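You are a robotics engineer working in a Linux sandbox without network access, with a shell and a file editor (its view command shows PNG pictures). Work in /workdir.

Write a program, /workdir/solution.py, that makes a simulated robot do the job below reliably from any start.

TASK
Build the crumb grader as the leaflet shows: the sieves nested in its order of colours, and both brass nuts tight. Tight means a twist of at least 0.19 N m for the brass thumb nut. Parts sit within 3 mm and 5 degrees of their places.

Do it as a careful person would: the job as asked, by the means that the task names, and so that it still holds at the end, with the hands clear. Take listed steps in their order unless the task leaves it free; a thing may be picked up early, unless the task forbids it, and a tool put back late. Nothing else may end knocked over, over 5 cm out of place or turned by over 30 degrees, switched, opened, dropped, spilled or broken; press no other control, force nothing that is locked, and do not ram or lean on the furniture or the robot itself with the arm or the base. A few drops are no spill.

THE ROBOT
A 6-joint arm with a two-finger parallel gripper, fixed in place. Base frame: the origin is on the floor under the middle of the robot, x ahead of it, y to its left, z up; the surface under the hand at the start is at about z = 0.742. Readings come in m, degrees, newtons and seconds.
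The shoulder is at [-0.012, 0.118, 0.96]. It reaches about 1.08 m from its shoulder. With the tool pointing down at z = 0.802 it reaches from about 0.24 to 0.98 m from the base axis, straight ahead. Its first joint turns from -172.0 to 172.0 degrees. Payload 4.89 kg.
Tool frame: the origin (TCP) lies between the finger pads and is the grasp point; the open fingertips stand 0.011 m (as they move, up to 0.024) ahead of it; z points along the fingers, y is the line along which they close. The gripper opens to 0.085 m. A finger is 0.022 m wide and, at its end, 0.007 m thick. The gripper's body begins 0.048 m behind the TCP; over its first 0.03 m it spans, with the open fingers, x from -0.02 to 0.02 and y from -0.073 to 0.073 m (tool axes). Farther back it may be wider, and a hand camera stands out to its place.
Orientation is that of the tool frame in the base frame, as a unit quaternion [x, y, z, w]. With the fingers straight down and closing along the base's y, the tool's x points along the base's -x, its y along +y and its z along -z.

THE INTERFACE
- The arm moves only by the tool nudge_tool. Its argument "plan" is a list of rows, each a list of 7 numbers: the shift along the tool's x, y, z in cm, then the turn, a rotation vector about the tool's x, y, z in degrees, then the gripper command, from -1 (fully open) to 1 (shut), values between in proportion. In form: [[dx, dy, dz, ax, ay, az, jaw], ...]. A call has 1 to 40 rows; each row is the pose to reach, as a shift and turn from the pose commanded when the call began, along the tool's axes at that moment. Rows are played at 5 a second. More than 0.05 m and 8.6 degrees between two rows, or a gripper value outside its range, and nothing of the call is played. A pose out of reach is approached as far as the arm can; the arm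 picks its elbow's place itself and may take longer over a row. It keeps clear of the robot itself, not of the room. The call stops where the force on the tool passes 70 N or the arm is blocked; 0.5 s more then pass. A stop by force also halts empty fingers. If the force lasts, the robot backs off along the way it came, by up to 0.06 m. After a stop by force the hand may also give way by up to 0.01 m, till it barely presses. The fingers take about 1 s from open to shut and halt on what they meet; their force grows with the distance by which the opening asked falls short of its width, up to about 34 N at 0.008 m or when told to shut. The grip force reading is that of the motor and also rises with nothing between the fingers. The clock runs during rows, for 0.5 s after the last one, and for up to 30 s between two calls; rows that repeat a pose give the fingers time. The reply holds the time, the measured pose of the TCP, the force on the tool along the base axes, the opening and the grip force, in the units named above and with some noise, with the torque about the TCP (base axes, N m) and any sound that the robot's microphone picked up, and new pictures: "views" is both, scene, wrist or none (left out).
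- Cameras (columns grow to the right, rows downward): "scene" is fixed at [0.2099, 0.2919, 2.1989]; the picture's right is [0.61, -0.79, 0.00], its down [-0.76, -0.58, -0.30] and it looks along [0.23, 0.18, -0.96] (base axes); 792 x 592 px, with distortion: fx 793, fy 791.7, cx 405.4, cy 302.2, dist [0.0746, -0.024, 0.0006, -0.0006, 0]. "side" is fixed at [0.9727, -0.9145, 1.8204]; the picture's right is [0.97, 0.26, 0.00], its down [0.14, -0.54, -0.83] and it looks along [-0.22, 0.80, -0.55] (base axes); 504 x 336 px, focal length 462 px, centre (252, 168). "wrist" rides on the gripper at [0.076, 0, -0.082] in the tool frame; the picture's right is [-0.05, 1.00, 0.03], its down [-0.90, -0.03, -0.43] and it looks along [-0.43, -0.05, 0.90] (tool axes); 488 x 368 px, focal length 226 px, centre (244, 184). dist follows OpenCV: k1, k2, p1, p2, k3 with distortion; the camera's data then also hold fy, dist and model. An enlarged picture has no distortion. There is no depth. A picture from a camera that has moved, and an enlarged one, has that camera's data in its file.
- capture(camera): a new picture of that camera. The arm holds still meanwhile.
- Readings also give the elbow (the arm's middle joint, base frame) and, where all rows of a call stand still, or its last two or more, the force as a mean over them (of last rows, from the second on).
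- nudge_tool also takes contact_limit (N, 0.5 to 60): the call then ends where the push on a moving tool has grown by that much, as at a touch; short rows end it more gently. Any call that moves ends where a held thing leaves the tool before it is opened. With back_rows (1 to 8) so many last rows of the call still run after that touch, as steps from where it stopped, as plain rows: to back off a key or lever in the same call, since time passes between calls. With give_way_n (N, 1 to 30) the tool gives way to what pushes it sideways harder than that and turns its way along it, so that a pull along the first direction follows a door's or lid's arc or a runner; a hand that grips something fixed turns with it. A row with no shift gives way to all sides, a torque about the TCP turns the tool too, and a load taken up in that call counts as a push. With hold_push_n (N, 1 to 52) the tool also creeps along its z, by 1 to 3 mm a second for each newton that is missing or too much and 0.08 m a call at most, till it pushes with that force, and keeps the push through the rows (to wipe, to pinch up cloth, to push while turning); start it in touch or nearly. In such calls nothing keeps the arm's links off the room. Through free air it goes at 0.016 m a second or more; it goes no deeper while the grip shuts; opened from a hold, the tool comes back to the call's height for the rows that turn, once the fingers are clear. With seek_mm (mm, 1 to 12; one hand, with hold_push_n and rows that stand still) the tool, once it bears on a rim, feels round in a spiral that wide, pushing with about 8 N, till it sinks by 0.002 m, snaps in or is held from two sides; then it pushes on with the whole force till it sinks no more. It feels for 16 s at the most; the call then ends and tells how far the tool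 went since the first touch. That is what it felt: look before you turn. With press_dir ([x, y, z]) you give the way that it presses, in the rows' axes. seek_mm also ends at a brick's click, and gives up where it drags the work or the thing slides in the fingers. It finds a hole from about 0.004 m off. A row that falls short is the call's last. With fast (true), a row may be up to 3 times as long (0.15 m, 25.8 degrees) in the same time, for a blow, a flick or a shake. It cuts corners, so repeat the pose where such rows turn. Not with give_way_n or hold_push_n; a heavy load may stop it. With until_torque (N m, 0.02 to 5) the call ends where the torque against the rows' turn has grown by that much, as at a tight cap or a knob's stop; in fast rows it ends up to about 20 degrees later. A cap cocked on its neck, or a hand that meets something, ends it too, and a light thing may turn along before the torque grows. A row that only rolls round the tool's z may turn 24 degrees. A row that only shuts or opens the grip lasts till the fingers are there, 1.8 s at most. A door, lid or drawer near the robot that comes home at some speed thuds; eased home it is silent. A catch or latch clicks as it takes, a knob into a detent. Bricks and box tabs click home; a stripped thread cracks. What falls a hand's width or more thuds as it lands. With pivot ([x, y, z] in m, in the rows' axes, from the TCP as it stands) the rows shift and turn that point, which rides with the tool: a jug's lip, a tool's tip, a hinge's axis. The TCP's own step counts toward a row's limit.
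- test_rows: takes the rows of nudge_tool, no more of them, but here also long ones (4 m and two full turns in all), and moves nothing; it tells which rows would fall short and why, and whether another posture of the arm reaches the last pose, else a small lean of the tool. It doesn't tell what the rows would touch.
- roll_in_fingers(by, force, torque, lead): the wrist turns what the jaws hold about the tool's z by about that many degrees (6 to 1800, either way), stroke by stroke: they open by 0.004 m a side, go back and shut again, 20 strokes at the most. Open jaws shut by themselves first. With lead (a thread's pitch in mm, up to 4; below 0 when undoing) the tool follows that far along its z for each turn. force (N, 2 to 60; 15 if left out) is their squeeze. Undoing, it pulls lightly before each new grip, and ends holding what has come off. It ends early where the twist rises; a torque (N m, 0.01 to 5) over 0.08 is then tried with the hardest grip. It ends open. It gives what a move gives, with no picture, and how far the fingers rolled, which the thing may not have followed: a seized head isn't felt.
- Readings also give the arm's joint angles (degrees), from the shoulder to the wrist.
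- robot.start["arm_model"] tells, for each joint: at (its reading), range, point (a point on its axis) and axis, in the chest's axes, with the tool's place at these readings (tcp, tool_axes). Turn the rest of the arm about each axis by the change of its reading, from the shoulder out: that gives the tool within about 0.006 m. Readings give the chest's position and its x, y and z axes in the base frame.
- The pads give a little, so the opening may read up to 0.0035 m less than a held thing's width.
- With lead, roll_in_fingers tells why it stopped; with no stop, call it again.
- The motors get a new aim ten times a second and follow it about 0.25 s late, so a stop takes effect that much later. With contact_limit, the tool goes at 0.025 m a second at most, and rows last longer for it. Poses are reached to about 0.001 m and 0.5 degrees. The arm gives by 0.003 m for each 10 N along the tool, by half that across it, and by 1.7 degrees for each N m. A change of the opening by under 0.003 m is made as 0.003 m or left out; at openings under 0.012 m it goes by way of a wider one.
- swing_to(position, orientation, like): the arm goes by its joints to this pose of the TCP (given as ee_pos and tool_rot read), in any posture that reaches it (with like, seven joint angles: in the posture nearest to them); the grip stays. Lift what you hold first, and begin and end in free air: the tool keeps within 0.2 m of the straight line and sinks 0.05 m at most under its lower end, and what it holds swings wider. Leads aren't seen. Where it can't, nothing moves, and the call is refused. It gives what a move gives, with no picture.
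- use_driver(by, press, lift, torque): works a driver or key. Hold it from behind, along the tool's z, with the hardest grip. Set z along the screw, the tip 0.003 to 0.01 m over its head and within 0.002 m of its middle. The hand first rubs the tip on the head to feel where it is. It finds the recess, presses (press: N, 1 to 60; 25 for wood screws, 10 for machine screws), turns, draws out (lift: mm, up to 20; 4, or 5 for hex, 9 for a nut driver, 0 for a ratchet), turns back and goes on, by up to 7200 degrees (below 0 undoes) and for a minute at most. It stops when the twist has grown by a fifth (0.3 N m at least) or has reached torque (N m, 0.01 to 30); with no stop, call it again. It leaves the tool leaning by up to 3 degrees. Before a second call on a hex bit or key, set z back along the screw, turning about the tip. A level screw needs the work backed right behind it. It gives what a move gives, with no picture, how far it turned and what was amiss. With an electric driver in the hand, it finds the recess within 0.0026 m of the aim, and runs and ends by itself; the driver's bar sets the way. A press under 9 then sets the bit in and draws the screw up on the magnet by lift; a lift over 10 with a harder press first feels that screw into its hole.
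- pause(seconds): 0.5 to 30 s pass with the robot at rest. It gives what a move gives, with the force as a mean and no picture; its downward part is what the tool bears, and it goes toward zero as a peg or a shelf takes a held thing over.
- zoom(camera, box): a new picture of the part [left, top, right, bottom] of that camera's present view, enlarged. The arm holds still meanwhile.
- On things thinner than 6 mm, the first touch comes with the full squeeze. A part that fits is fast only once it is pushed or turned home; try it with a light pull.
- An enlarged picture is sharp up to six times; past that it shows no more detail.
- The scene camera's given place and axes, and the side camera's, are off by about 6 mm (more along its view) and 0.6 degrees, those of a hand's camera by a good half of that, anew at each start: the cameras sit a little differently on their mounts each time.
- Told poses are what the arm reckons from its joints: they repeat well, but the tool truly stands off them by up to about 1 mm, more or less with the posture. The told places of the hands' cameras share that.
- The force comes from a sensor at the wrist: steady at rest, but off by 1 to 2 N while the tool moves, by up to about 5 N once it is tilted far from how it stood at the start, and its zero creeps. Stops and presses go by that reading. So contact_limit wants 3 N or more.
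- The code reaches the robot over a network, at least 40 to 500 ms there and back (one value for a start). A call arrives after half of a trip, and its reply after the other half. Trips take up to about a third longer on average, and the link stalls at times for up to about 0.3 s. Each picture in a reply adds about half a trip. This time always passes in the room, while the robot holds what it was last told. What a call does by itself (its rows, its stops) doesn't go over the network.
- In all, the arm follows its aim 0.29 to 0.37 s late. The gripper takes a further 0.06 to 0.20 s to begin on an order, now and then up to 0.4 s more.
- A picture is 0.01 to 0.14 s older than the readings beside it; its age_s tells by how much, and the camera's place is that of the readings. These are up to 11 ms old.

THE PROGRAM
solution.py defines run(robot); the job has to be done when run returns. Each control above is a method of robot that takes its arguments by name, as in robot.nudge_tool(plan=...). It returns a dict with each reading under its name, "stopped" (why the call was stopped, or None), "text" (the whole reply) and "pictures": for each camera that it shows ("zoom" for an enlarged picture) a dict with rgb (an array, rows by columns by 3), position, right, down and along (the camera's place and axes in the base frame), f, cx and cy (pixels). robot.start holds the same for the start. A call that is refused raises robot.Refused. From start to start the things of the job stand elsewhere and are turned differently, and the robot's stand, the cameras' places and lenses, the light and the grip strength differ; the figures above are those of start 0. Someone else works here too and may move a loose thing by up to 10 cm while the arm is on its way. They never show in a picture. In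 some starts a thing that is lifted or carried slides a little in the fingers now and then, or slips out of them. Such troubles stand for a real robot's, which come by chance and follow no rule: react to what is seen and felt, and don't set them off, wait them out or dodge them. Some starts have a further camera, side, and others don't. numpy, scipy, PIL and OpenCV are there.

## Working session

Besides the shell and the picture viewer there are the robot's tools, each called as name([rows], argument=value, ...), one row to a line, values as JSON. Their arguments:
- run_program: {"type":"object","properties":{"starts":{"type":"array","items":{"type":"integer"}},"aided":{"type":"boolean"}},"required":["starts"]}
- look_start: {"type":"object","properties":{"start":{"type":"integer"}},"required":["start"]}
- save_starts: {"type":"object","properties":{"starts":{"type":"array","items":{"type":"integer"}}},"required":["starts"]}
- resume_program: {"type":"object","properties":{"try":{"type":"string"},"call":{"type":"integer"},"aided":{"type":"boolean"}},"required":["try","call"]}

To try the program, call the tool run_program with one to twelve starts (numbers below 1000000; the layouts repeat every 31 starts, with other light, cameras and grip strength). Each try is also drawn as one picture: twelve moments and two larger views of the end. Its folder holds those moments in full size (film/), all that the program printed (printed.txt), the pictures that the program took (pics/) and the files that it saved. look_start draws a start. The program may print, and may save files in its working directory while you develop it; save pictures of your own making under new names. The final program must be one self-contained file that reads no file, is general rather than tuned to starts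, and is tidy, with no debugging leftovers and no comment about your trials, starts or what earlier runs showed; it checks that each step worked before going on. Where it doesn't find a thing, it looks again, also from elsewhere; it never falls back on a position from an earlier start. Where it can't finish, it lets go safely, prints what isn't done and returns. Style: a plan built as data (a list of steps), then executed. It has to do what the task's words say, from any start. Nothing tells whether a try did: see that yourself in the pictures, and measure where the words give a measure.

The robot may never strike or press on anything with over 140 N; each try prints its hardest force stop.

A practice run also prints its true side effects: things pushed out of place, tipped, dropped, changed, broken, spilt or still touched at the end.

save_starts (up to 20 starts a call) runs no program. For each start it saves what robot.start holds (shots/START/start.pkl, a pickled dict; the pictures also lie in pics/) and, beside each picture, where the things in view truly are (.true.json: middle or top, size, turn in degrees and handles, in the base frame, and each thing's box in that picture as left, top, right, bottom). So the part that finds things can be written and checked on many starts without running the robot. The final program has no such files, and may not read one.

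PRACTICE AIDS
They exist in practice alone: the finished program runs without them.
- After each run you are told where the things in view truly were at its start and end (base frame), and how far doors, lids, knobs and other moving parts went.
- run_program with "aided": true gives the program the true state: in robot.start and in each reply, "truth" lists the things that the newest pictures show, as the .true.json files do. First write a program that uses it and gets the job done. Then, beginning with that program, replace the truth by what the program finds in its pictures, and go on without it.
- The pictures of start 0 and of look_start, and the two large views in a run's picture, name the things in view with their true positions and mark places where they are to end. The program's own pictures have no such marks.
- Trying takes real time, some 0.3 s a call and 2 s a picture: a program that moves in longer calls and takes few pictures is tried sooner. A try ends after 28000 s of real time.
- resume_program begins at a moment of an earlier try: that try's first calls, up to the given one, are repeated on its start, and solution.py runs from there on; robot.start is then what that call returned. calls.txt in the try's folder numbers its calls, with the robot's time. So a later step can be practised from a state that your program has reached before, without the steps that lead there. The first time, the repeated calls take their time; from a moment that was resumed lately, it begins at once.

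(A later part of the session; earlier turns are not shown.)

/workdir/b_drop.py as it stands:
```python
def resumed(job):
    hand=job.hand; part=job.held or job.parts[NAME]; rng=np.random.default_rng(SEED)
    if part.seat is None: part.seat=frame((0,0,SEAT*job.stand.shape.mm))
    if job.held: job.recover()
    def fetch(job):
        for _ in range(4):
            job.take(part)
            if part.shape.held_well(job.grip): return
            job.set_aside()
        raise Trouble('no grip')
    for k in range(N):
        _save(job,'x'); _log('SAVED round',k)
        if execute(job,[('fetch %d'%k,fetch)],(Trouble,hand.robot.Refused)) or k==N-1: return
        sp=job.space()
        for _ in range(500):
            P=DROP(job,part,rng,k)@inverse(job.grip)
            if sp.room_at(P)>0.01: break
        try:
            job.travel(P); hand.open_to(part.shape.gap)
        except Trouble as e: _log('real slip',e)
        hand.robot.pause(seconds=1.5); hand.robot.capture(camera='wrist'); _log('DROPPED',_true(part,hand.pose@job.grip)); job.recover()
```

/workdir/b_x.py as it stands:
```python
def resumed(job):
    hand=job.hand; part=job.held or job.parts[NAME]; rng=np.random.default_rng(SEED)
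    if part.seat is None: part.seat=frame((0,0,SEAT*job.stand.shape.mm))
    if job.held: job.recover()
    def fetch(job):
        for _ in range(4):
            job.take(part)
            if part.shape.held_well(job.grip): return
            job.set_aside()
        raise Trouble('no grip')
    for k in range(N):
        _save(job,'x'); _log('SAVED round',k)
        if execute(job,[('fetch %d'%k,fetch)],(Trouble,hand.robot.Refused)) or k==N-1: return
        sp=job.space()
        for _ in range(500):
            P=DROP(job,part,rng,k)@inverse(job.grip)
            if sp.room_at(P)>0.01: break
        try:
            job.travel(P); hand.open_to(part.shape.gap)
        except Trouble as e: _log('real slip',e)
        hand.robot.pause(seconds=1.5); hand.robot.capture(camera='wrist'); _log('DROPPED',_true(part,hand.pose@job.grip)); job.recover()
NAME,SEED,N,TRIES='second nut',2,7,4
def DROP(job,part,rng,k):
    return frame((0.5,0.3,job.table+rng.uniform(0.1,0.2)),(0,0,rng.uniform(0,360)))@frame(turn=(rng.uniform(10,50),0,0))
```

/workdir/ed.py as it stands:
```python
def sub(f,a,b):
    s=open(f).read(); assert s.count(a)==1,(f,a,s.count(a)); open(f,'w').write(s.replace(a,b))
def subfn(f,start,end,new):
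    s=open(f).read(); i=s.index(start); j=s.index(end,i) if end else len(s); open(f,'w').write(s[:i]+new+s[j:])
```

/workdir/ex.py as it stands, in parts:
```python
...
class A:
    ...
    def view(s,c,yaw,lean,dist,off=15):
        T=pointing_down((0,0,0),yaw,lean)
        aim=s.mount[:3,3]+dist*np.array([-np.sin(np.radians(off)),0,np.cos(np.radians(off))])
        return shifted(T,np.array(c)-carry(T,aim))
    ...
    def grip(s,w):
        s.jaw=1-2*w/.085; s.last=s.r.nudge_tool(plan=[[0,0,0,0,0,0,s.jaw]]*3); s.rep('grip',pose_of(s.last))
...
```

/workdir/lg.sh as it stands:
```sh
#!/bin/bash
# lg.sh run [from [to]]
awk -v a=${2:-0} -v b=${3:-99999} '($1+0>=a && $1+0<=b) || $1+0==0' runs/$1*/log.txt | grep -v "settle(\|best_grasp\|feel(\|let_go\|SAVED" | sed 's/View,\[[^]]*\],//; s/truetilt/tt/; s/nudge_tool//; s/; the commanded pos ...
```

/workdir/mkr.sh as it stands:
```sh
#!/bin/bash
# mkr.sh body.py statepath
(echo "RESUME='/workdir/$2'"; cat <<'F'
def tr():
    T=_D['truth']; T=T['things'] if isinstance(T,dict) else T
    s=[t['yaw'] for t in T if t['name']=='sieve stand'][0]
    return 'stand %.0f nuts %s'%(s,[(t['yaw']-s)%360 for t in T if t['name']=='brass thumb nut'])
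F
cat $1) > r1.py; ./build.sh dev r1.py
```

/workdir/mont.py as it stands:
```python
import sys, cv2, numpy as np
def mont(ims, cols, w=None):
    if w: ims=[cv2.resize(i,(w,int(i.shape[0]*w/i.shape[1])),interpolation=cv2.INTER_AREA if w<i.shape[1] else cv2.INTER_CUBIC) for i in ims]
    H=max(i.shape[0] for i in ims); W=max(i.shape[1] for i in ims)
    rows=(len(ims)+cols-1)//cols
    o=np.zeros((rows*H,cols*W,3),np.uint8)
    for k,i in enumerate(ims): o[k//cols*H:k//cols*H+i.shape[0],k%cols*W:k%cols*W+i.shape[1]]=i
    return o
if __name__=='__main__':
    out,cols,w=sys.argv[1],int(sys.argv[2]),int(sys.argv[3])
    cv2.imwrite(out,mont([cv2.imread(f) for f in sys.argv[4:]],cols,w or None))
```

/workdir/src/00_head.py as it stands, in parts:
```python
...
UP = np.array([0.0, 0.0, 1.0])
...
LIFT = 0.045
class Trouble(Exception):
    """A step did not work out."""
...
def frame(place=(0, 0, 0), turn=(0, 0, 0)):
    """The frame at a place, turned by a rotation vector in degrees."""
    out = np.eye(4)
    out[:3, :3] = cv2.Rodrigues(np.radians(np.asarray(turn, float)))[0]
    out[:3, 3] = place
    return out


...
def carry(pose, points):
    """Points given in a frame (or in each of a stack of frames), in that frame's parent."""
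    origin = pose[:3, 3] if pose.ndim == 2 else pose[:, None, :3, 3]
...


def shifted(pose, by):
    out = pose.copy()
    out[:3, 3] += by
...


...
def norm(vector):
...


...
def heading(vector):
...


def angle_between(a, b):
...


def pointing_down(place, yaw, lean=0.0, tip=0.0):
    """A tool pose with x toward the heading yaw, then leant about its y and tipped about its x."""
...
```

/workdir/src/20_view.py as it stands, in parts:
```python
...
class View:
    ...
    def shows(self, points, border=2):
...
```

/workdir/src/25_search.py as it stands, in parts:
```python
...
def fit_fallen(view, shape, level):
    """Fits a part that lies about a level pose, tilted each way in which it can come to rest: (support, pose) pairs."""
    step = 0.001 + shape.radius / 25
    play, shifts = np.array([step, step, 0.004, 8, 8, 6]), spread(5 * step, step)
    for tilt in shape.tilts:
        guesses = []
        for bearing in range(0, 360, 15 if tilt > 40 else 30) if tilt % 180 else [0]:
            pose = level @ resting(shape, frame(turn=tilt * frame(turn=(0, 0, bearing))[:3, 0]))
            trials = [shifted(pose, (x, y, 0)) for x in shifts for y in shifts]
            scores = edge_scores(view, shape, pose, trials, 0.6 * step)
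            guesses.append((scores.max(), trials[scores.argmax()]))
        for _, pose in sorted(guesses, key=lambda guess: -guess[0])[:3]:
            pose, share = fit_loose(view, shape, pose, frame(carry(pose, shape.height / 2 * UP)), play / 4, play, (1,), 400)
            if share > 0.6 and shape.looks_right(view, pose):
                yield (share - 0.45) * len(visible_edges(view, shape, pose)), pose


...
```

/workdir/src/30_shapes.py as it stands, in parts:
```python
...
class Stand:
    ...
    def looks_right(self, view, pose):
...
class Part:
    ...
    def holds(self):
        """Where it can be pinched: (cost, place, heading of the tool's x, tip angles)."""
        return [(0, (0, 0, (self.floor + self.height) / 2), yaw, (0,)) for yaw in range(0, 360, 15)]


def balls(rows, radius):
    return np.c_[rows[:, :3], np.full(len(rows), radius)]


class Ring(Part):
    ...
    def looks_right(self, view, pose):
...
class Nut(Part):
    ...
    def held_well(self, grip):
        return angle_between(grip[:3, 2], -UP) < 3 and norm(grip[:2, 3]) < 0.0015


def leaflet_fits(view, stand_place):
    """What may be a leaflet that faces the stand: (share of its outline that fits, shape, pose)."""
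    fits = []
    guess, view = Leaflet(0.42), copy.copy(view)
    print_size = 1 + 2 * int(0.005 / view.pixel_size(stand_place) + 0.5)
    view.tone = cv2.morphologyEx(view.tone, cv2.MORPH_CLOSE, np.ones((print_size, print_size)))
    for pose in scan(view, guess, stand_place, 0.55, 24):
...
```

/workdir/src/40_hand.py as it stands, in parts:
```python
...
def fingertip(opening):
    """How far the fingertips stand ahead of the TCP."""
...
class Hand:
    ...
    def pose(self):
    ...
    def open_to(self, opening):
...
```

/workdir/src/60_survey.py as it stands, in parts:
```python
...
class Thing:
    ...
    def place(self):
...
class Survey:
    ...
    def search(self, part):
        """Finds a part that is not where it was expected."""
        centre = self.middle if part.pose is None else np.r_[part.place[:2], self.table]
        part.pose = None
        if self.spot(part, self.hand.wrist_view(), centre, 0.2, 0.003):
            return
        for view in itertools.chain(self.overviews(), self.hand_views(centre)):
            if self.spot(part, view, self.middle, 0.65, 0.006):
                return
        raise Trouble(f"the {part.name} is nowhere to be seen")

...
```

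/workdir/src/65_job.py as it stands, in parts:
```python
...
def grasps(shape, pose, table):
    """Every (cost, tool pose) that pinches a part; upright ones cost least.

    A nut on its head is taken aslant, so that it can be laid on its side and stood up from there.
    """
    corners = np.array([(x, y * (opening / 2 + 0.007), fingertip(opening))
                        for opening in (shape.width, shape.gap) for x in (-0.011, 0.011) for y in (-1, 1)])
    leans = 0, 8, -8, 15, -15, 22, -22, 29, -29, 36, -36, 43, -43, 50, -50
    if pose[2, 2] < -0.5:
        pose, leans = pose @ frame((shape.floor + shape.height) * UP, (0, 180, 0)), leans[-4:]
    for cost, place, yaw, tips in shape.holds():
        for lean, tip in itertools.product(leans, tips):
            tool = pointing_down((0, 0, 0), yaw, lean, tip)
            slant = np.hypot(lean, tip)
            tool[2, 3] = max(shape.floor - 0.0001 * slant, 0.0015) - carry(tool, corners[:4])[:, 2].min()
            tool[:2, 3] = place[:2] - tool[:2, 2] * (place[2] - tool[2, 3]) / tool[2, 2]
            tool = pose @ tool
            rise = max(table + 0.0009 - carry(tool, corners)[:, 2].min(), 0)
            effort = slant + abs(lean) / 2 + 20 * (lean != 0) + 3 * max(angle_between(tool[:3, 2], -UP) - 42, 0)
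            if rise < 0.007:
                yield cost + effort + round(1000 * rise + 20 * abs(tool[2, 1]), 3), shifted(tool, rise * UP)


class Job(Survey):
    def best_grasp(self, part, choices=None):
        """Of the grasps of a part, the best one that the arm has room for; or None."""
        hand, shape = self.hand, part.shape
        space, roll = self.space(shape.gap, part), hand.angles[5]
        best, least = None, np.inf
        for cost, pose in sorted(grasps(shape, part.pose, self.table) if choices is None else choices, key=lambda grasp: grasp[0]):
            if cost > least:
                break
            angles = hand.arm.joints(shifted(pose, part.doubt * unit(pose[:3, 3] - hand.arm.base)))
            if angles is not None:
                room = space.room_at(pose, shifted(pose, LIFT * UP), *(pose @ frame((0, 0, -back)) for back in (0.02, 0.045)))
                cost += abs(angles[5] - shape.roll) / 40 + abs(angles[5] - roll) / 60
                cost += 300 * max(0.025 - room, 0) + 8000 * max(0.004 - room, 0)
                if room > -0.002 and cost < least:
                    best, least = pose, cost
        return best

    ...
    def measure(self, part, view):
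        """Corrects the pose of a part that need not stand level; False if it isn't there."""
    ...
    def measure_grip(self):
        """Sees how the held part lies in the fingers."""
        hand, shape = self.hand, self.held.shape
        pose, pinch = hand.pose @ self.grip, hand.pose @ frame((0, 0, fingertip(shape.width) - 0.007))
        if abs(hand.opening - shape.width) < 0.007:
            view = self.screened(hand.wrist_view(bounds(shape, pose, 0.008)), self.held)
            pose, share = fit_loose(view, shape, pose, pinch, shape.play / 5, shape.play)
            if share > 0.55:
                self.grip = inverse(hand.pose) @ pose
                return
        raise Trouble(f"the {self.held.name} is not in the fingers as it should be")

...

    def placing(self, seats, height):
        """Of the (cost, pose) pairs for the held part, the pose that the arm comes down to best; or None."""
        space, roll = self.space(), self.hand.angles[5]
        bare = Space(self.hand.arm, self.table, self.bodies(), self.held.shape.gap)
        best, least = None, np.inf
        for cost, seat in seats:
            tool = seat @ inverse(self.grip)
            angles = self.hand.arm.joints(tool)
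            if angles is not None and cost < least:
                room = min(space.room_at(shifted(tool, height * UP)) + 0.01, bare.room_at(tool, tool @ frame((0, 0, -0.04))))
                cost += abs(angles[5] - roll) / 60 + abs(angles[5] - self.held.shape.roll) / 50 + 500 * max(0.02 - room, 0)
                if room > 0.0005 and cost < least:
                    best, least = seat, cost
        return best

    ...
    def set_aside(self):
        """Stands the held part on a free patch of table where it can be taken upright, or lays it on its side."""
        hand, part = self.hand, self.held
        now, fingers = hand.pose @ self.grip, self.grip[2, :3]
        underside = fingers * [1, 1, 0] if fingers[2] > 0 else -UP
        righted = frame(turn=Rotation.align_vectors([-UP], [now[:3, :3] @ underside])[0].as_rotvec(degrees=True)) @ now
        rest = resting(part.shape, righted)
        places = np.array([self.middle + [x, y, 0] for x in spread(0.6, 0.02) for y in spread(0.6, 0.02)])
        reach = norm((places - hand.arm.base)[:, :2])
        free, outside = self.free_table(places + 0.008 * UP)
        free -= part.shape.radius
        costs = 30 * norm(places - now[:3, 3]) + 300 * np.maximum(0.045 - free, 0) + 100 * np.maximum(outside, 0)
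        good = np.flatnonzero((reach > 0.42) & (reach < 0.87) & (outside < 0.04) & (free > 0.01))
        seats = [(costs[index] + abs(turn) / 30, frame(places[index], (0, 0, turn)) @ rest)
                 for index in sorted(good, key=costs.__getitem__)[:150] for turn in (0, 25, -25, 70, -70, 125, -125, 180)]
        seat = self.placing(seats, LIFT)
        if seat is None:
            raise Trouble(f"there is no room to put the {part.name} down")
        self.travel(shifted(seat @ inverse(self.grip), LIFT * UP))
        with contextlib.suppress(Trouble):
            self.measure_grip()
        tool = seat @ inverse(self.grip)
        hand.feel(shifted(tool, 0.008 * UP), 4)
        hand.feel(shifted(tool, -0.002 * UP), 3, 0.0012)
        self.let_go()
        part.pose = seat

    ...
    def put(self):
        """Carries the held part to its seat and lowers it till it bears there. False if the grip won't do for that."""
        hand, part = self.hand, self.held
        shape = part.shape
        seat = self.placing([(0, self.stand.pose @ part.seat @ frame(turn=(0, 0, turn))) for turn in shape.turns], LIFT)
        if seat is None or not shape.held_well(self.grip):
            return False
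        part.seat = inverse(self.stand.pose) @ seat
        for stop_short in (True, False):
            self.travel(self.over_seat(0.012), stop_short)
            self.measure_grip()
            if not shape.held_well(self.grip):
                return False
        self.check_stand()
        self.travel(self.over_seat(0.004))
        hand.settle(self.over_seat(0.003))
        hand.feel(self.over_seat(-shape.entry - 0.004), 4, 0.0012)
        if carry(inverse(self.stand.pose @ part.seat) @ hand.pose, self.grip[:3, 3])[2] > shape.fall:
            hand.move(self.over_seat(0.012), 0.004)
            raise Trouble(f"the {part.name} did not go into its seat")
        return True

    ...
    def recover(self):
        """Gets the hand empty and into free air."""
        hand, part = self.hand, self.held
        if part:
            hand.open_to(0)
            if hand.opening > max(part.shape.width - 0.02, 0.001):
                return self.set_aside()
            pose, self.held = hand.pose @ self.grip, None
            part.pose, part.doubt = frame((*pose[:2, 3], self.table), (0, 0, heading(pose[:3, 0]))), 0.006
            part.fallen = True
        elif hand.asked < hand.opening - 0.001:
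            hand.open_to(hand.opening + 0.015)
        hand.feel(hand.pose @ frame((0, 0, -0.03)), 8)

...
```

View /tmp/m.png

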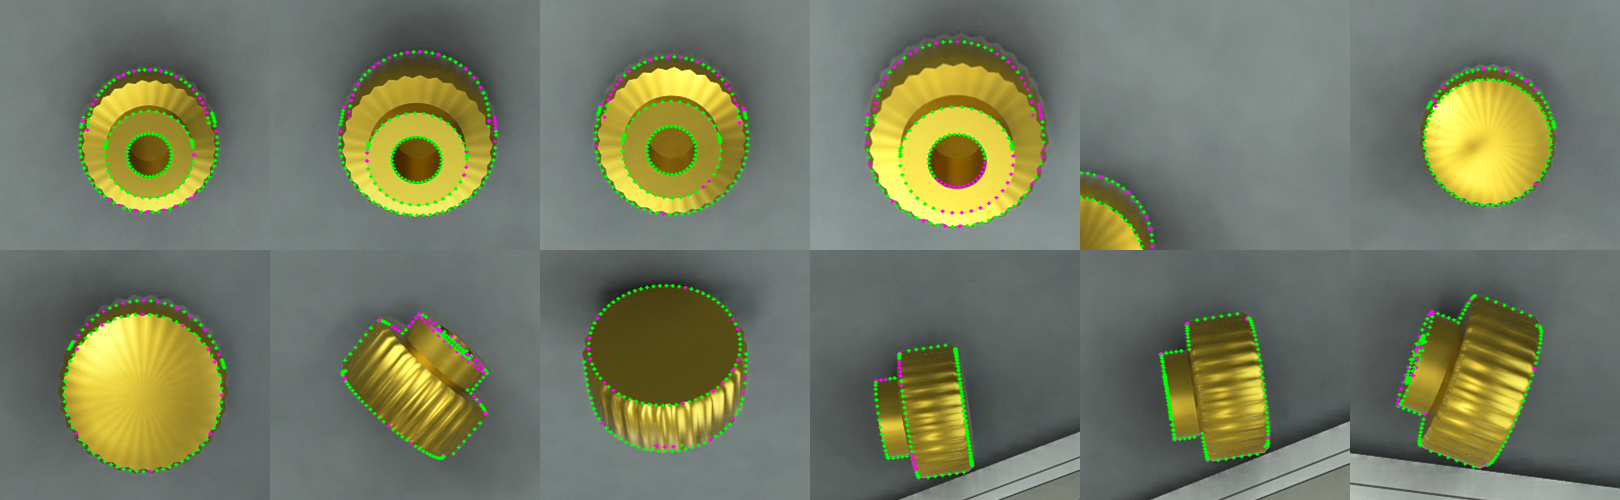

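```bash
cd /workdir && export OPENBLAS_NUM_THREADS=1 && python3 - <<'E'
from ed import *
sub('src/30_shapes.py','''        return [(0, (0, 0, (self.floor + self.height) / 2), yaw, (0,)) for yaw in range(0, 360, 15)]
''','''        return [(0, (0, 0, (self.floor + self.height) / 2), yaw, (0,)) for yaw in range(0, 360, 15)]

    def spare_grasps(self, pose):
        """Further (cost, tool pose) pairs, good only for moving it to a better place."""
        return []
''')
sub('src/30_shapes.py','''        return angle_between(grip[:3, 2], -UP) < 3 and norm(grip[:2, 3]) < 0.0015
''','''        return angle_between(grip[:3, 2], -UP) < 3 and norm(grip[:2, 3]) < 0.0015

    def spare_grasps(self, pose):
        """A nut that has rolled against something is taken by its two ends."""
        middle, axis, back = carry(pose, self.height / 2 * UP), pose[:3, 2], fingertip(self.height) - 0.005
        ways = itertools.product((90, -90), range(-45, 46, 15), (0, 0.006, -0.006))
        return [(300 + abs(lean) + 1000 * abs(aside), pointing_down(middle, heading(axis) + yaw, lean) @ frame((aside, 0, -back)))
                for yaw, lean, aside in ways if abs(axis[2]) < 0.2]
''')
sub('src/65_job.py','''    corners = np.array([(x, y * (opening''','''    yield from shape.spare_grasps(pose)
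    corners = np.array([(x, y * (opening''')
sub('src/65_job.py','''class Job(Survey):
''','''def by_its_ends(grip):
    return abs(grip[1, 2]) > 0.8


class Job(Survey):
''')
sub('src/65_job.py','''        if abs(hand.opening - shape.width) < 0.007:
''','''        if abs(hand.opening - (shape.height if by_its_ends(self.grip) else shape.width)) < 0.007:
''')
sub('src/65_job.py','if fingers[2] > 0 else -UP','if fingers[2] > 0 or by_its_ends(self.grip) else -UP')
sub('src/65_job.py','''        if part:
            hand.open_to(0)
''','''        if part:
            part.fallen = True
            hand.open_to(0)
''')
sub('src/65_job.py','''heading(pose[:3, 0]))), 0.006
            part.fallen = True
''','''heading(pose[:3, 0]))), 0.006
''')
sub('src/60_survey.py','''        raise Trouble(f"the {part.name} is nowhere to be seen")''','''        part.fallen = not part.fallen
        raise Trouble(f"the {part.name} is nowhere to be seen")''')
sub('src/60_survey.py','''        """Finds a part that is not where it was expected."""''','''        """Finds a part that is not where it was expected. Searches that fail take it in turn as level and as fallen."""''')
E
cp b_drop.py b_x.py; cat >> b_x.py <<'E'
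NAME,SEED,N,TRIES='second nut',3,8,4
def DROP(job,part,rng,k):
    return frame((0.5,0.3,job.table+rng.uniform(0.08,0.2)),(0,0,rng.uniform(0,360)))@frame(turn=(rng.uniform(10,50),0,0))
E
./mkr.sh b_x.py runs/042_start25/state_427.pkl
```

```text
2029 solution.py
```

resume_program(try="runs/042_start25", call=427, aided=true)

```text
start 25: the program ran to its end; ended at 1961 s after 305 calls; force stops 2, the hardest at 104 N; side effects: wj thumb0 was dropped, not set down; picture: runs/043_start25/film.png
truly, at the start (base frame, m): sieve stand middle [0.52, 0.509, 0.827], turned 139.0 degrees; bottom pan middle [0.28, 0.491, 0.76], turned 152.0 degrees; blue sieve middle [0.797, 0.375, 0.76], turned -128.0 degrees; green sieve middle [0.558, 0.135, 0.76], turned 5.0 degrees; yellow sieve middle [0.635, 0.317, 0.76], turned 117.0 degrees; red sieve middle [0.074, 0.734, 0.76], turned 58.0 degrees; sieve lid middle [0.344, 0.688, 0.76], turned -137.0 degrees; clamp bar middle [0.399, 0.883, 0.749], turned 137.0 degrees; brass thumb nut middle [0.459, 0.243, 0.754], turned -99.0 degrees; brass thumb nut middle [0.674, 0.4, 0.754], turned -140.0 degrees
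truly, at the end (base frame, m): sieve stand middle [0.517, 0.508, 0.827], turned 138.0 degrees; bottom pan middle [0.517, 0.508, 0.778], turned 80.0 degrees; blue sieve middle [0.516, 0.507, 0.802], turned -170.0 degrees; green sieve middle [0.514, 0.506, 0.826], turned 13.0 degrees; yellow sieve middle [0.513, 0.504, 0.849], turned 126.0 degrees; red sieve middle [0.511, 0.503, 0.873], turned 14.0 degrees; sieve lid middle [0.51, 0.502, 0.897], turned -153.0 degrees; clamp bar middle [0.509, 0.501, 0.896], turned 128.0 degrees; brass thumb nut middle [0.447, 0.24, 0.754], turned 123.0 degrees; brass thumb nut middle [0.466, 0.555, 0.911], turned -52.0 degrees
fetch 0: stopped in row 17: the force on the tool changed by as much as was asked; the commanded pose now lies on the row's line, as far along as the tool got
fetch 2: stopped in row 6: the held thing left the tool; the commanded pose is now the measured one
fetch 4: stopped in row 6: the held thing left the tool; the commanded pose is now the measured one
fetch 4: stopped in row 6: the held thing left the tool; the commanded pose is now the measured one
fetch 4: there is no room to put the second nut down
fetch 4: stopped in row 6: the held thing left the tool; the commanded pose is now the measured one
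```

```bash
cd /workdir && cat > dl.sh <<'E'
#!/bin/bash
grep -hE "DROPPED|spot\(|measure\(|set_aside|real slip|!!|search|measure_grip" runs/$1*/log.txt | sed 's/View,\[[^]]*\],//; s/truetilt/tt/; s/  */ /g; s/ yaw [-0-9.]*//; s/ cpu0.[0-9]//; s/([a-z ]*,0\./(0./; s/measure([a-z ]*,View) -> \(True\|False\) in stand \[[^]]*\]/measure \1/; s/ -> None//' | cut -d' ' -f2,4- | cut -c1-130
E
chmod +x dl.sh; ./dl.sh 043
```

```text
430 spot(0.0300,0.0020) -> False [499.9 299.8 743.8|yaw-157.6 tilt0.0]
430 search(second nut)
431 spot(0.2000,0.0030) -> True [504.7 415.6 763.8|yaw-0.0 tilt1.0]ERR [-0.5 0.6 0.4] tt 180 cpu5.5
433 spot(0.0300,0.0020) -> True [505.1 415.4 762.6|yaw5.7 tilt1.1]ERR [-0.1 0.4 -0.8] tt 180 cpu6.7
435 measure True ERR [-1.2 -1.3 1.4] tt 180
442 measure_grip() grip[-5.7 0.2 12.9|yaw-126.6 tilt42.0] op27.2 ERR [-1.8 -1.5 0.9] tt 180
443 !! MOVED sieve stand [-6. -6. -5.]
443 set_aside()
444 !! set_aside() stopped in row 17: the force on the tool changed by as much as was asked; the commanded pose now lies on the ro
445 set_aside()
447 !! measure_grip() the second nut is not in the fingers as it should be
454 spot(0.0300,0.0020) -> True [572.9 324.5 744.2|yaw-0.0 tilt3.1]ERR [-0.5 0.1 -0.5] tt 0 cpu7.0
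456 spot(0.0250,0.0010) -> True [572.3 323.7 743.8|yaw0.0 tilt0.0]ERR [-0.7 -0.3 -0.8] tt 0
463 measure_grip() grip[0.2 0.4 29.2|yaw-75.0 tilt0.4] op26.8 ERR [-0.6 -0.4 -0.7] tt 0
468 DROPPED ERR [ 9.1 -5. 148. ] tt 0
473 spot(0.0300,0.0020) -> True [491.0 300.6 743.7|yaw0.0 tilt3.6]ERR [-1.5 -0.5 -1. ] tt 0 cpu6.6
475 spot(0.0250,0.0010) -> True [492.2 300.4 743.8|yaw-0.0 tilt0.0]ERR [-0.8 -0.6 -0.8] tt 0
483 measure_grip() grip[-0.1 0.4 29.6|yaw-59.9 tilt0.1] op27.2 ERR [-0.9 -0. -0.6] tt 0
488 DROPPED ERR [ 0.4 0.2 -0.4] tt 39
493 spot(0.0300,0.0020) -> False [500.5 300.1 743.8|yaw-148.6 tilt0.0]
493 search(second nut)
494 spot(0.2000,0.0030) -> True [540.9 346.2 761.3|yaw0.0 tilt0.8]ERR [ 43.9 41.3 -131.1] tt 39 cpu5.6
496 spot(0.0300,0.0020) -> True [539.8 345.9 764.2|yaw0.0 tilt2.5]ERR [ 42.4 41.2 -128.2] tt 39 cpu6.6
498 measure True ERR [ 41.7 41.1 -127.6] tt 39
505 measure_grip() grip[-4.8 0.5 11.7|yaw160.4 tilt41.7] op27.2 ERR [-3.2 0.7 0.9] tt 180
506 set_aside()
511 measure_grip() grip[-5.0 0.8 12.1|yaw160.5 tilt41.4] op27.2 ERR [ 0.9 -0.1 1.6] tt 90
518 spot(0.0300,0.0020) -> True [550.2 325.8 758.9|yaw75.6 tilt89.9]ERR [0.1 0.2 0.9] tt 90 cpu6.2
520 measure True ERR [0. 0. 0.2] tt 90
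527 measure_grip() grip[-7.6 0.3 28.8|yaw159.1 tilt45.7] op26.4 ERR [-1.1 0.7 0.1] tt 90
528 !! take(second nut) stopped in row 6: the held thing left the tool; the commanded pose is now the measured one
533 spot(0.0300,0.0020) -> True [586.3 318.6 743.0|yaw0.0 tilt1.6]ERR [-1.9 0.8 -1.6] tt 180 cpu5.2
535 spot(0.0250,0.0010) -> True [587.9 317.1 743.8|yaw0.0 tilt0.0]ERR [-0.1 -0.9 -0.8] tt 180
542 measure_grip() grip[-1.2 0.2 33.8|yaw-74.6 tilt1.2] op26.8 ERR [-0.9 -0.3 -4.7] tt 180
548 DROPPED ERR [ 34.2 52.9 193.6] tt 0
553 spot(0.0300,0.0020) -> False [500.8 300.7 743.8|yaw102.3 tilt0.0]
553 search(second nut)
554 spot(0.2000,0.0030) -> True [461.5 239.2 749.4|yaw-35.5 tilt76.5]ERR [-3.5 -4. -2.4] tt 0 cpu5.9
556 spot(0.0300,0.0020) -> True [471.2 247.9 743.9|yaw-0.0 tilt2.9]ERR [-0.4 -0.8 -0.7] tt 0 cpu7.5
558 spot(0.0250,0.0010) -> True [471.7 248.5 743.8|yaw-0.0 tilt0.0]ERR [-0.3 -0.5 -0.8] tt 0
566 measure_grip() grip[-0.1 0.3 29.8|yaw-74.9 tilt0.3] op27.2 ERR [-0.6 -0.9 -0.7] tt 0
571 DROPPED ERR [103.5 82.3 163.1] tt 180
576 spot(0.0300,0.0020) -> False [500.9 299.9 743.8|yaw105.4 tilt0.0]
576 search(second nut)
577 spot(0.2000,0.0030) -> True [399.4 218.3 764.8|yaw-0.0 tilt1.8]ERR [0.6 0.5 1.4] tt 180 cpu4.4
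579 spot(0.0300,0.0020) -> True [398.4 217.8 762.7|yaw0.9 tilt1.2]ERR [-0.7 -0. -0.7] tt 180 cpu6.2
581 measure True ERR [-0.5 0.5 1.1] tt 180
588 measure_grip() grip[6.8 0.4 12.6|yaw-55.0 tilt45.5] op26.8 ERR [-0.7 0.2 1.4] tt 180 cpu1.3
589 set_aside()
591 measure_grip() grip[6.5 0.5 12.2|yaw-53.7 tilt42.7] op26.8 ERR [ 0.7 -1.4 0.4] tt 94
598 spot(0.0300,0.0020) -> False [429.4 226.0 757.6|yaw45.4 tilt90.0]
598 search(second nut)
599 spot(0.2000,0.0030) -> True [442.4 174.4 762.6|yaw0.0 tilt0.7]ERR [-0.7 -0.5 -0.8] tt 180 cpu5.4
601 spot(0.0300,0.0020) -> True [442.5 174.8 763.8|yaw-0.0 tilt0.6]ERR [-0.5 -0.1 0.4] tt 180 cpu6.4
603 measure True ERR [-0.6 0.7 1.3] tt 180
612 measure_grip() grip[6.6 0.3 12.9|yaw-67.6 tilt45.4] op27.2 ERR [-0.5 0.8 1.3] tt 180
613 !! take(second nut) stopped in row 6: the held thing left the tool; the commanded pose is now the measured one
618 spot(0.0300,0.0020) -> True [463.8 176.1 759.1|yaw-81.2 tilt89.3]ERR [0.6 0.3 1. ] tt 90 cpu6.5
620 measure True ERR [ 0.6 0.8 -1. ] tt 90
627 measure_grip() grip[0.0 -9.7 19.0|yaw-9.3 tilt86.8] op18.4 ERR [-0.1 -0. -0.2] tt 90 cpu1.0
628 set_aside()
630 measure_grip() grip[-0.6 -10.0 18.5|yaw-6.3 tilt88.2] op18.4 ERR [ 0.7 0.4 -0.3] tt 93
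637 spot(0.0300,0.0020) -> True [469.8 184.5 757.6|yaw-59.3 tilt85.5]ERR [-0.3 0.4 0.3] tt 90 cpu6.6
639 measure True ERR [-0.2 0.6 -0.1] tt 90
648 measure_grip() grip[-1.0 -10.1 22.4|yaw-8.7 tilt86.8] op18.8 ERR [ 0.5 1.3 -2.9] tt 90 cpu1.0
649 set_aside()
651 measure_grip() grip[-2.2 -10.3 23.3|yaw-3.2 tilt88.9] op18.8 ERR [ 0.3 2.6 -4. ] tt 93 cpu1.0
658 spot(0.0300,0.0020) -> True [472.2 192.3 757.6|yaw-53.9 tilt85.1]ERR [ 0.2 -0.1 1.4] tt 90 cpu6.8
660 measure True ERR [0.5 0.5 0.1] tt 90
667 measure_grip() grip[0.1 -9.9 19.9|yaw-11.1 tilt87.0] op18.4 ERR [-0.4 0.4 0.5] tt 90 cpu1.0
668 !! take(second nut) stopped in row 6: the held thing left the tool; the commanded pose is now the measured one
673 spot(0.0300,0.0020) -> False [473.1 192.7 743.8|yaw-64.8 tilt0.0] cpu1.5
673 search(second nut)
674 spot(0.2000,0.0030) -> True [426.4 191.1 761.8|yaw0.0 tilt0.6]ERR [-1.6 0. -1.6] tt 180 cpu5.4
676 spot(0.0300,0.0020) -> True [427.3 190.6 763.4|yaw0.0 tilt0.4]ERR [-0.6 -0.4 -0. ] tt 180 cpu6.4
678 measure True ERR [-0.6 0.5 1.3] tt 180
691 measure_grip() grip[6.1 0.4 13.2|yaw-67.3 tilt43.6] op27.2 ERR [-1. -0.1 0.8] tt 180
692 set_aside()
694 measure_grip() grip[6.9 0.5 12.2|yaw-67.1 tilt43.1] op27.2 ERR [ 0.2 -2. 0.5] tt 92
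701 spot(0.0300,0.0020) -> True [426.8 204.6 759.5|yaw30.0 tilt90.0]ERR [ 0.1 -1.3 1.5] tt 90 cpu6.8
703 measure True ERR [-1. 0. 2.8] tt 90
712 measure_grip() grip[10.3 0.4 29.2|yaw-69.7 tilt50.2] op26.4 ERR [ 0. -0.2 2.5] tt 90
713 set_aside()
713 !! set_aside() there is no room to put the second nut down
714 set_aside()
714 !! set_aside() there is no room to put the second nut down
714 !! recover() there is no room to put the second nut down
717 spot(0.0300,0.0020) -> True [412.4 242.8 759.4|yaw63.5 tilt89.8]ERR [-1.2 -0.5 1.4] tt 90 cpu6.9
719 measure True ERR [-1. -0.1 0.5] tt 90
729 measure_grip() grip[-8.7 0.4 29.8|yaw-39.3 tilt46.1] op27.2 ERR [-1.4 -0.5 -0.7] tt 90
730 !! take(second nut) stopped in row 6: the held thing left the tool; the commanded pose is now the measured one
```

```bash
cd /workdir && W=260 ./lg.sh 043 434 452; grep -n "force on the tool pass\|70 N\|blocked" runs/043_start25/log.txt | cut -c1-250;  python3 mont.py /tmp/m.png 3 500 runs/043_start25/o431* runs/043_start25/o442* runs/043_start25/o447* runs/043_start25/o533* runs/043_start25/o535* runs/043_start25/o542*; W=260 ./lg.sh 043 529 536
```

```text
 435 1134.6 fit_loose share 0.90
 435 1134.6 measure(second nut,View) -> True in stand [-80.8 -24.2 -142.2|yaw-13.9 tilt0.8] ERR [-1.2 -1.3 1.4] tt 180 yaw 45.0
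 439 1145.2 . {'contact_limit': 5} z769.8 F [-0.9, -2.6, -1.9] T [0.37, -0.21, 0.12] op42.0 g 0.0 stops so far: 2, the hardest at 104 N
 442 1149.6 fit_loose share 0.81
 442 1149.6 measure_grip() -> None grip[-5.7 0.2 12.9|yaw-126.6 tilt42.0] op27.2 ERR [-1.8 -1.5 0.9] tt 180 yaw 45.0
 443 1153.0 !! MOVED sieve stand [-6. -6. -5.]
 443 1153.0 set_aside()
 444 1159.8 . {'contact_limit': 6} z815.7 F [1.5, 0.9, 2.0] T [0.13, -0.09, -0.13] op26.8 g 36.6 mean force: [1.16, 0.5, 2.38] / stops so far: 2, the hardest at 104 N / stopped in row 17: the force on the tool changed by as much as was asked; the commanded pos
 444 1159.8 !! set_aside() stopped in row 17: the force on the tool changed by as much as was asked; the commanded pose now lies on the row's line, as far along as the tool got
 444 1159.8 recover()
 445 1161.6 set_aside()
 446 1163.8 . {'contact_limit': 6} z815.3 F [1.4, 0.9, 2.0] T [0.14, -0.09, -0.13] op26.8 g 36.8 mean force: [1.49, 0.9, 2.1] / stops so far: 2, the hardest at 104 N
 447 1163.8 fit_loose share 0.37
 447 1163.8 !! measure_grip() the second nut is not in the fingers as it should be
 448 1169.0 . {'contact_limit': 4} z779.0 F [1.8, 1.0, 2.1] T [0.13, -0.08, -0.15] op26.8 g 37.2 stops so far: 2, the hardest at 104 N
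 449 1171.9 . {'contact_limit': 3} z772.4 F [1.5, 1.0, 3.0] T [0.15, -0.11, -0.13] op26.8 g 36.8 stops so far: 2, the hardest at 104 N / stopped in row 9: the force on the tool changed by as much as was asked; the commanded pose now lies on the row's line, as 
 451 1176.8 take(second nut)
 530 1392.4 . {'contact_limit': 8} z840.9 F [-1.9, -1.2, -0.3] T [0.12, -0.24, 0.17] op0.0 g 21.8 stops so far: 2, the hardest at 104 N
 530 1392.4 take(second nut)
 533 1398.5 fit_fallen [579.9 320.1 743.8|yaw0.0 tilt0.0] -> 2:32 51:12 52:10
 533 1398.5 fit_fallen [573.9 318.6 743.8|yaw0.0 tilt0.0] -> 2:18
 533 1398.5 fit_fallen [573.2 321.0 764.8|yaw0.0 tilt0.0] -> 41:7 42:6 39:6
 533 1398.5 fit_fallen [567.2 319.5 764.8|yaw0.0 tilt0.0] -> 
 533 1398.5 spot(second nut,0.0300,0.0020) -> True [586.3 318.6 743.0|yaw0.0 tilt1.6]ERR [-1.9 0.8 -1.6] tt 180 yaw -145.0 cpu5.2
 535 1410.0 spot(second nut,0.0250,0.0010) -> True [587.9 317.1 743.8|yaw0.0 tilt0.0]ERR [-0.1 -0.9 -0.8] tt 180 yaw -145.0
```

View /tmp/m.png

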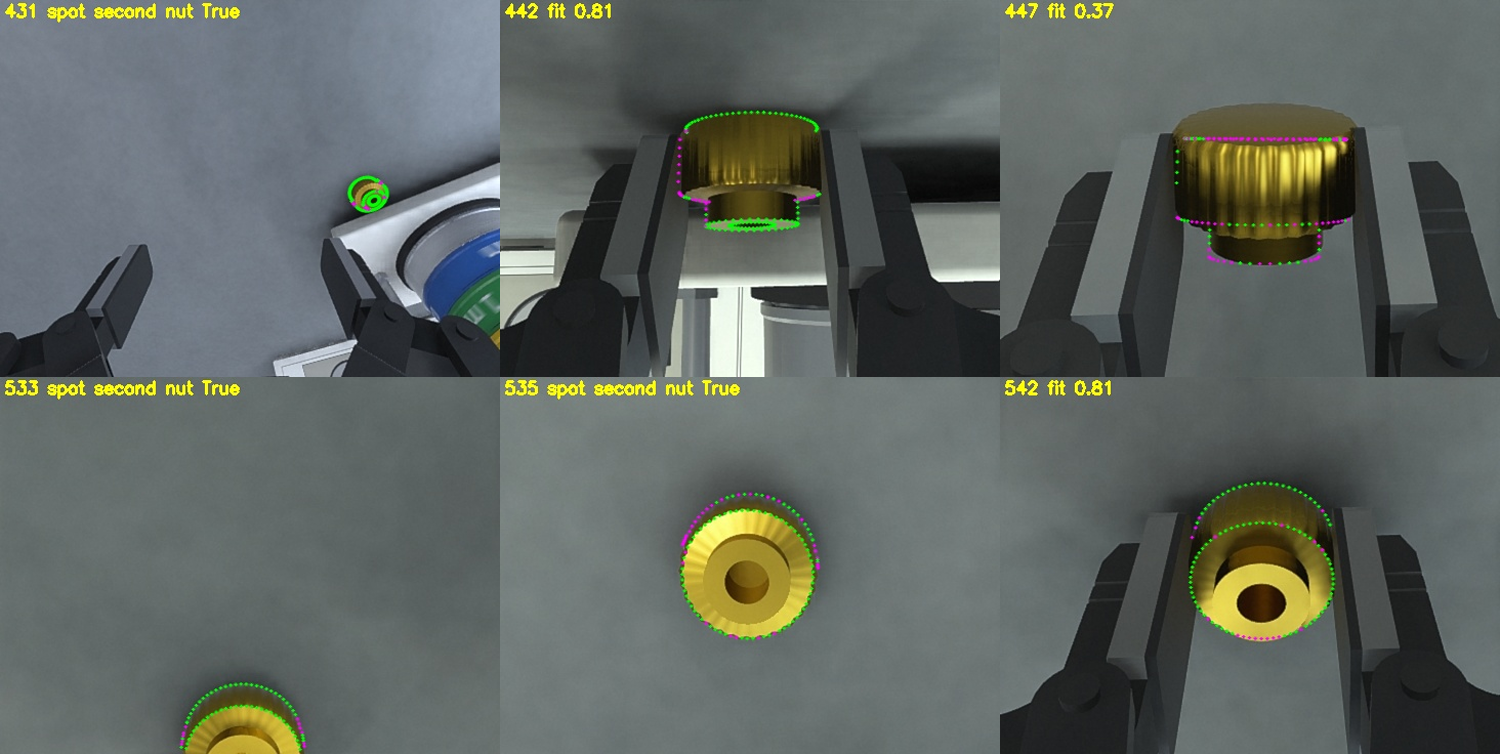

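View /workdir/runs/043_start25/film.png

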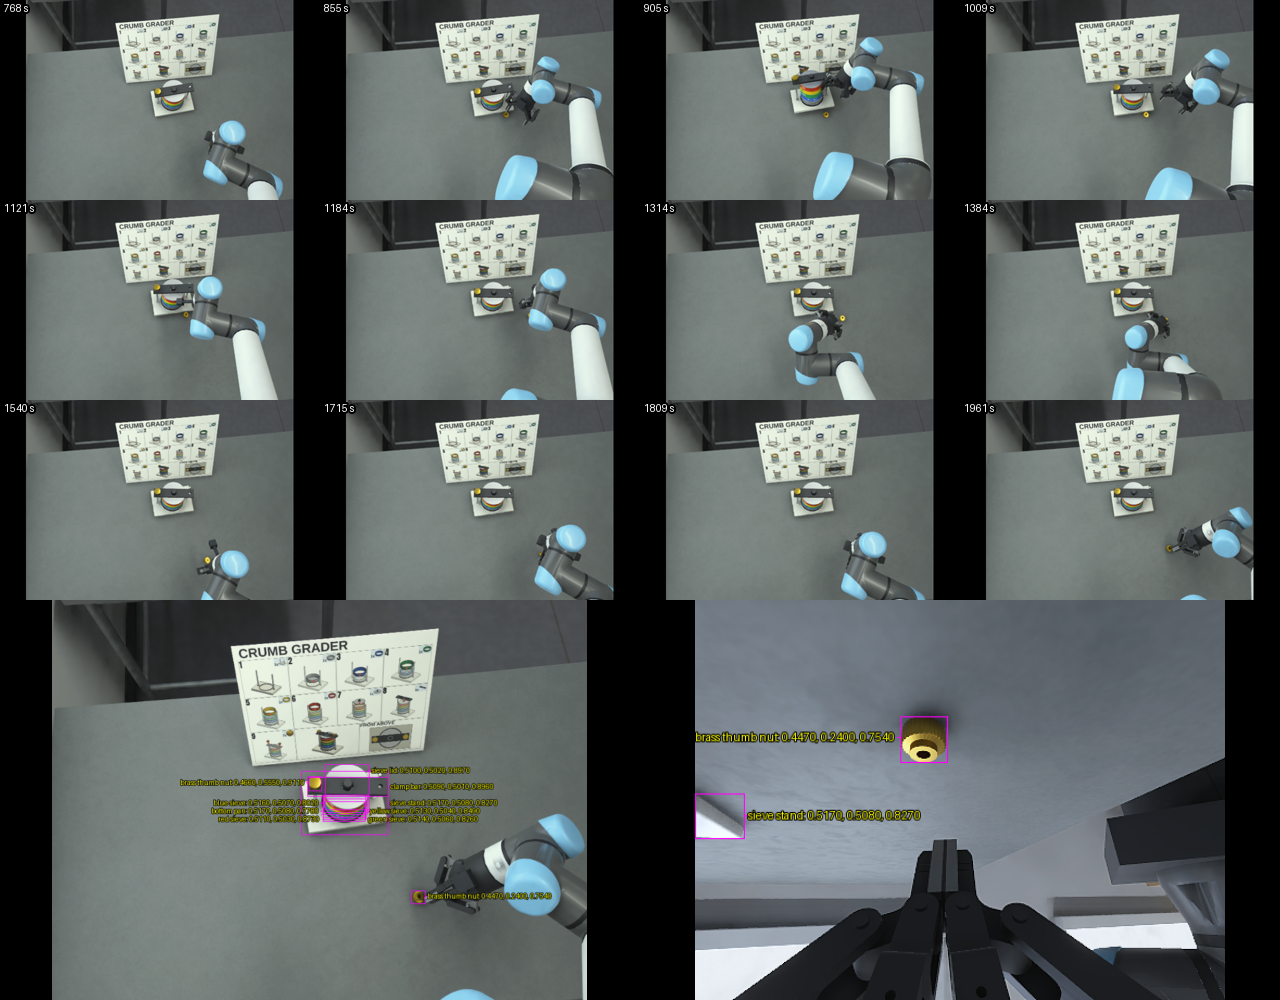

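```bash
cd /workdir && head -4 runs/043_start25/log.txt | cut -c1-200; grep -c "passe[sd] 70\|force on the tool pass" runs/043_start25/log.txt; export OPENBLAS_NUM_THREADS=1; python3 - <<'E'
from ed import *
sub('src/25_search.py','''            if share > 0.6 and shape.looks_right(view, pose):
''','''            if share > 0.6 and view.shows(carry(pose, shape.hull[:, :3])).mean() > 0.7 and shape.looks_right(view, pose):
''')
sub('src/65_job.py','''    yield from shape.spare_grasps(pose)
''','')
sub('src/65_job.py','36, -36, 43, -43, 50, -50','36, 43, -36, -43, 50')
sub('src/65_job.py','leans[-4:]','leans[-3:]')
sub('src/65_job.py','''        for cost, pose in sorted(grasps(shape, part.pose, self.table) if choices is None else choices, key=lambda grasp: grasp[0]):
''','''        if choices is None:
            choices = [*grasps(shape, part.pose, self.table), *shape.spare_grasps(part.pose)]
        for cost, pose in sorted(choices, key=lambda grasp: grasp[0]):
''')
sub('src/65_job.py','''    def placing(self, seats, height):
        """Of the (cost, pose) pairs for the held part, the pose that the arm comes down to best; or None."""
''','''    def can_take_from(self, seat):
        return self.best_grasp(self.held, grasps(self.held.shape, seat, self.table)) is not None

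    def placing(self, seats, for_good):
        """Of the (cost, pose) pairs for the held part, the pose that the arm comes down to best; or None."""
''')
sub('src/65_job.py','shifted(tool, height * UP)) + 0.01','shifted(tool, LIFT * UP)) + 0.01')
sub('src/65_job.py','''                if room > 0.0005 and cost < least:
''','''                if room > 0.0005 and cost < least and (for_good or self.can_take_from(seat)):
''')
sub('src/65_job.py','self.placing(seats, LIFT)','self.placing(seats, for_good=False)')
sub('src/65_job.py','''        seat = self.placing([(0, self.stand.pose @ part.seat @ frame(turn=(0, 0, turn))) for turn in shape.turns], LIFT)
''','''        seats = [(0, self.stand.pose @ part.seat @ frame(turn=(0, 0, turn))) for turn in shape.turns]
        seat = self.placing(seats, for_good=True)
''')
E
grep -n "placing" *.py | grep -v "^solution\|^r1" | head -5; (nohup python3 t_drag.py $(seq 0 30) > t_drag2.out 2>&1 &) ; ./mkr.sh b_x.py runs/039_start25/state_296.pkl
```

```text
 427    0.0 SAVED round 0
 427    0.0 take(second nut)
 430 1109.8   spot(second nut,View,[0.4999 0.2998 0.7532],0.0300,0.0020) -> False [499.9 299.8 743.8|yaw-157.6 tilt0.0] cpu0.0
 430 1109.8   search(second nut)
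0
2034 solution.py
```

resume_program(try="runs/039_start25", call=296, aided=true)

```text
start 25: the program ran to its end; ended at 1848 s after 380 calls; force stops 0; side effects: wj thumb0 is still touched; wj thumb0 was dropped, not set down; picture: runs/044_start25/film.png
truly, at the start (base frame, m): sieve stand middle [0.52, 0.509, 0.827], turned 139.0 degrees; bottom pan middle [0.28, 0.491, 0.76], turned 152.0 degrees; blue sieve middle [0.797, 0.375, 0.76], turned -128.0 degrees; green sieve middle [0.558, 0.135, 0.76], turned 5.0 degrees; yellow sieve middle [0.635, 0.317, 0.76], turned 117.0 degrees; red sieve middle [0.074, 0.734, 0.76], turned 58.0 degrees; sieve lid middle [0.344, 0.688, 0.76], turned -137.0 degrees; clamp bar middle [0.399, 0.883, 0.749], turned 137.0 degrees; brass thumb nut middle [0.459, 0.243, 0.754], turned -99.0 degrees; brass thumb nut middle [0.674, 0.4, 0.754], turned -140.0 degrees
truly, at the end (base frame, m): sieve stand middle [0.519, 0.509, 0.827], turned 139.0 degrees; bottom pan middle [0.519, 0.508, 0.777], turned 82.0 degrees; blue sieve middle [0.52, 0.508, 0.801], turned -167.0 degrees; green sieve middle [0.52, 0.509, 0.825], turned 14.0 degrees; yellow sieve middle [0.519, 0.509, 0.849], turned 125.0 degrees; red sieve middle [0.52, 0.508, 0.872], turned 12.0 degrees; sieve lid middle [0.519, 0.508, 0.897], turned -157.0 degrees; clamp bar middle [0.52, 0.509, 0.896], turned 139.0 degrees; brass thumb nut middle [0.483, 0.093, 0.798], turned 69.0 degrees; brass thumb nut middle [0.467, 0.554, 0.911], turned -51.0 degrees
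```

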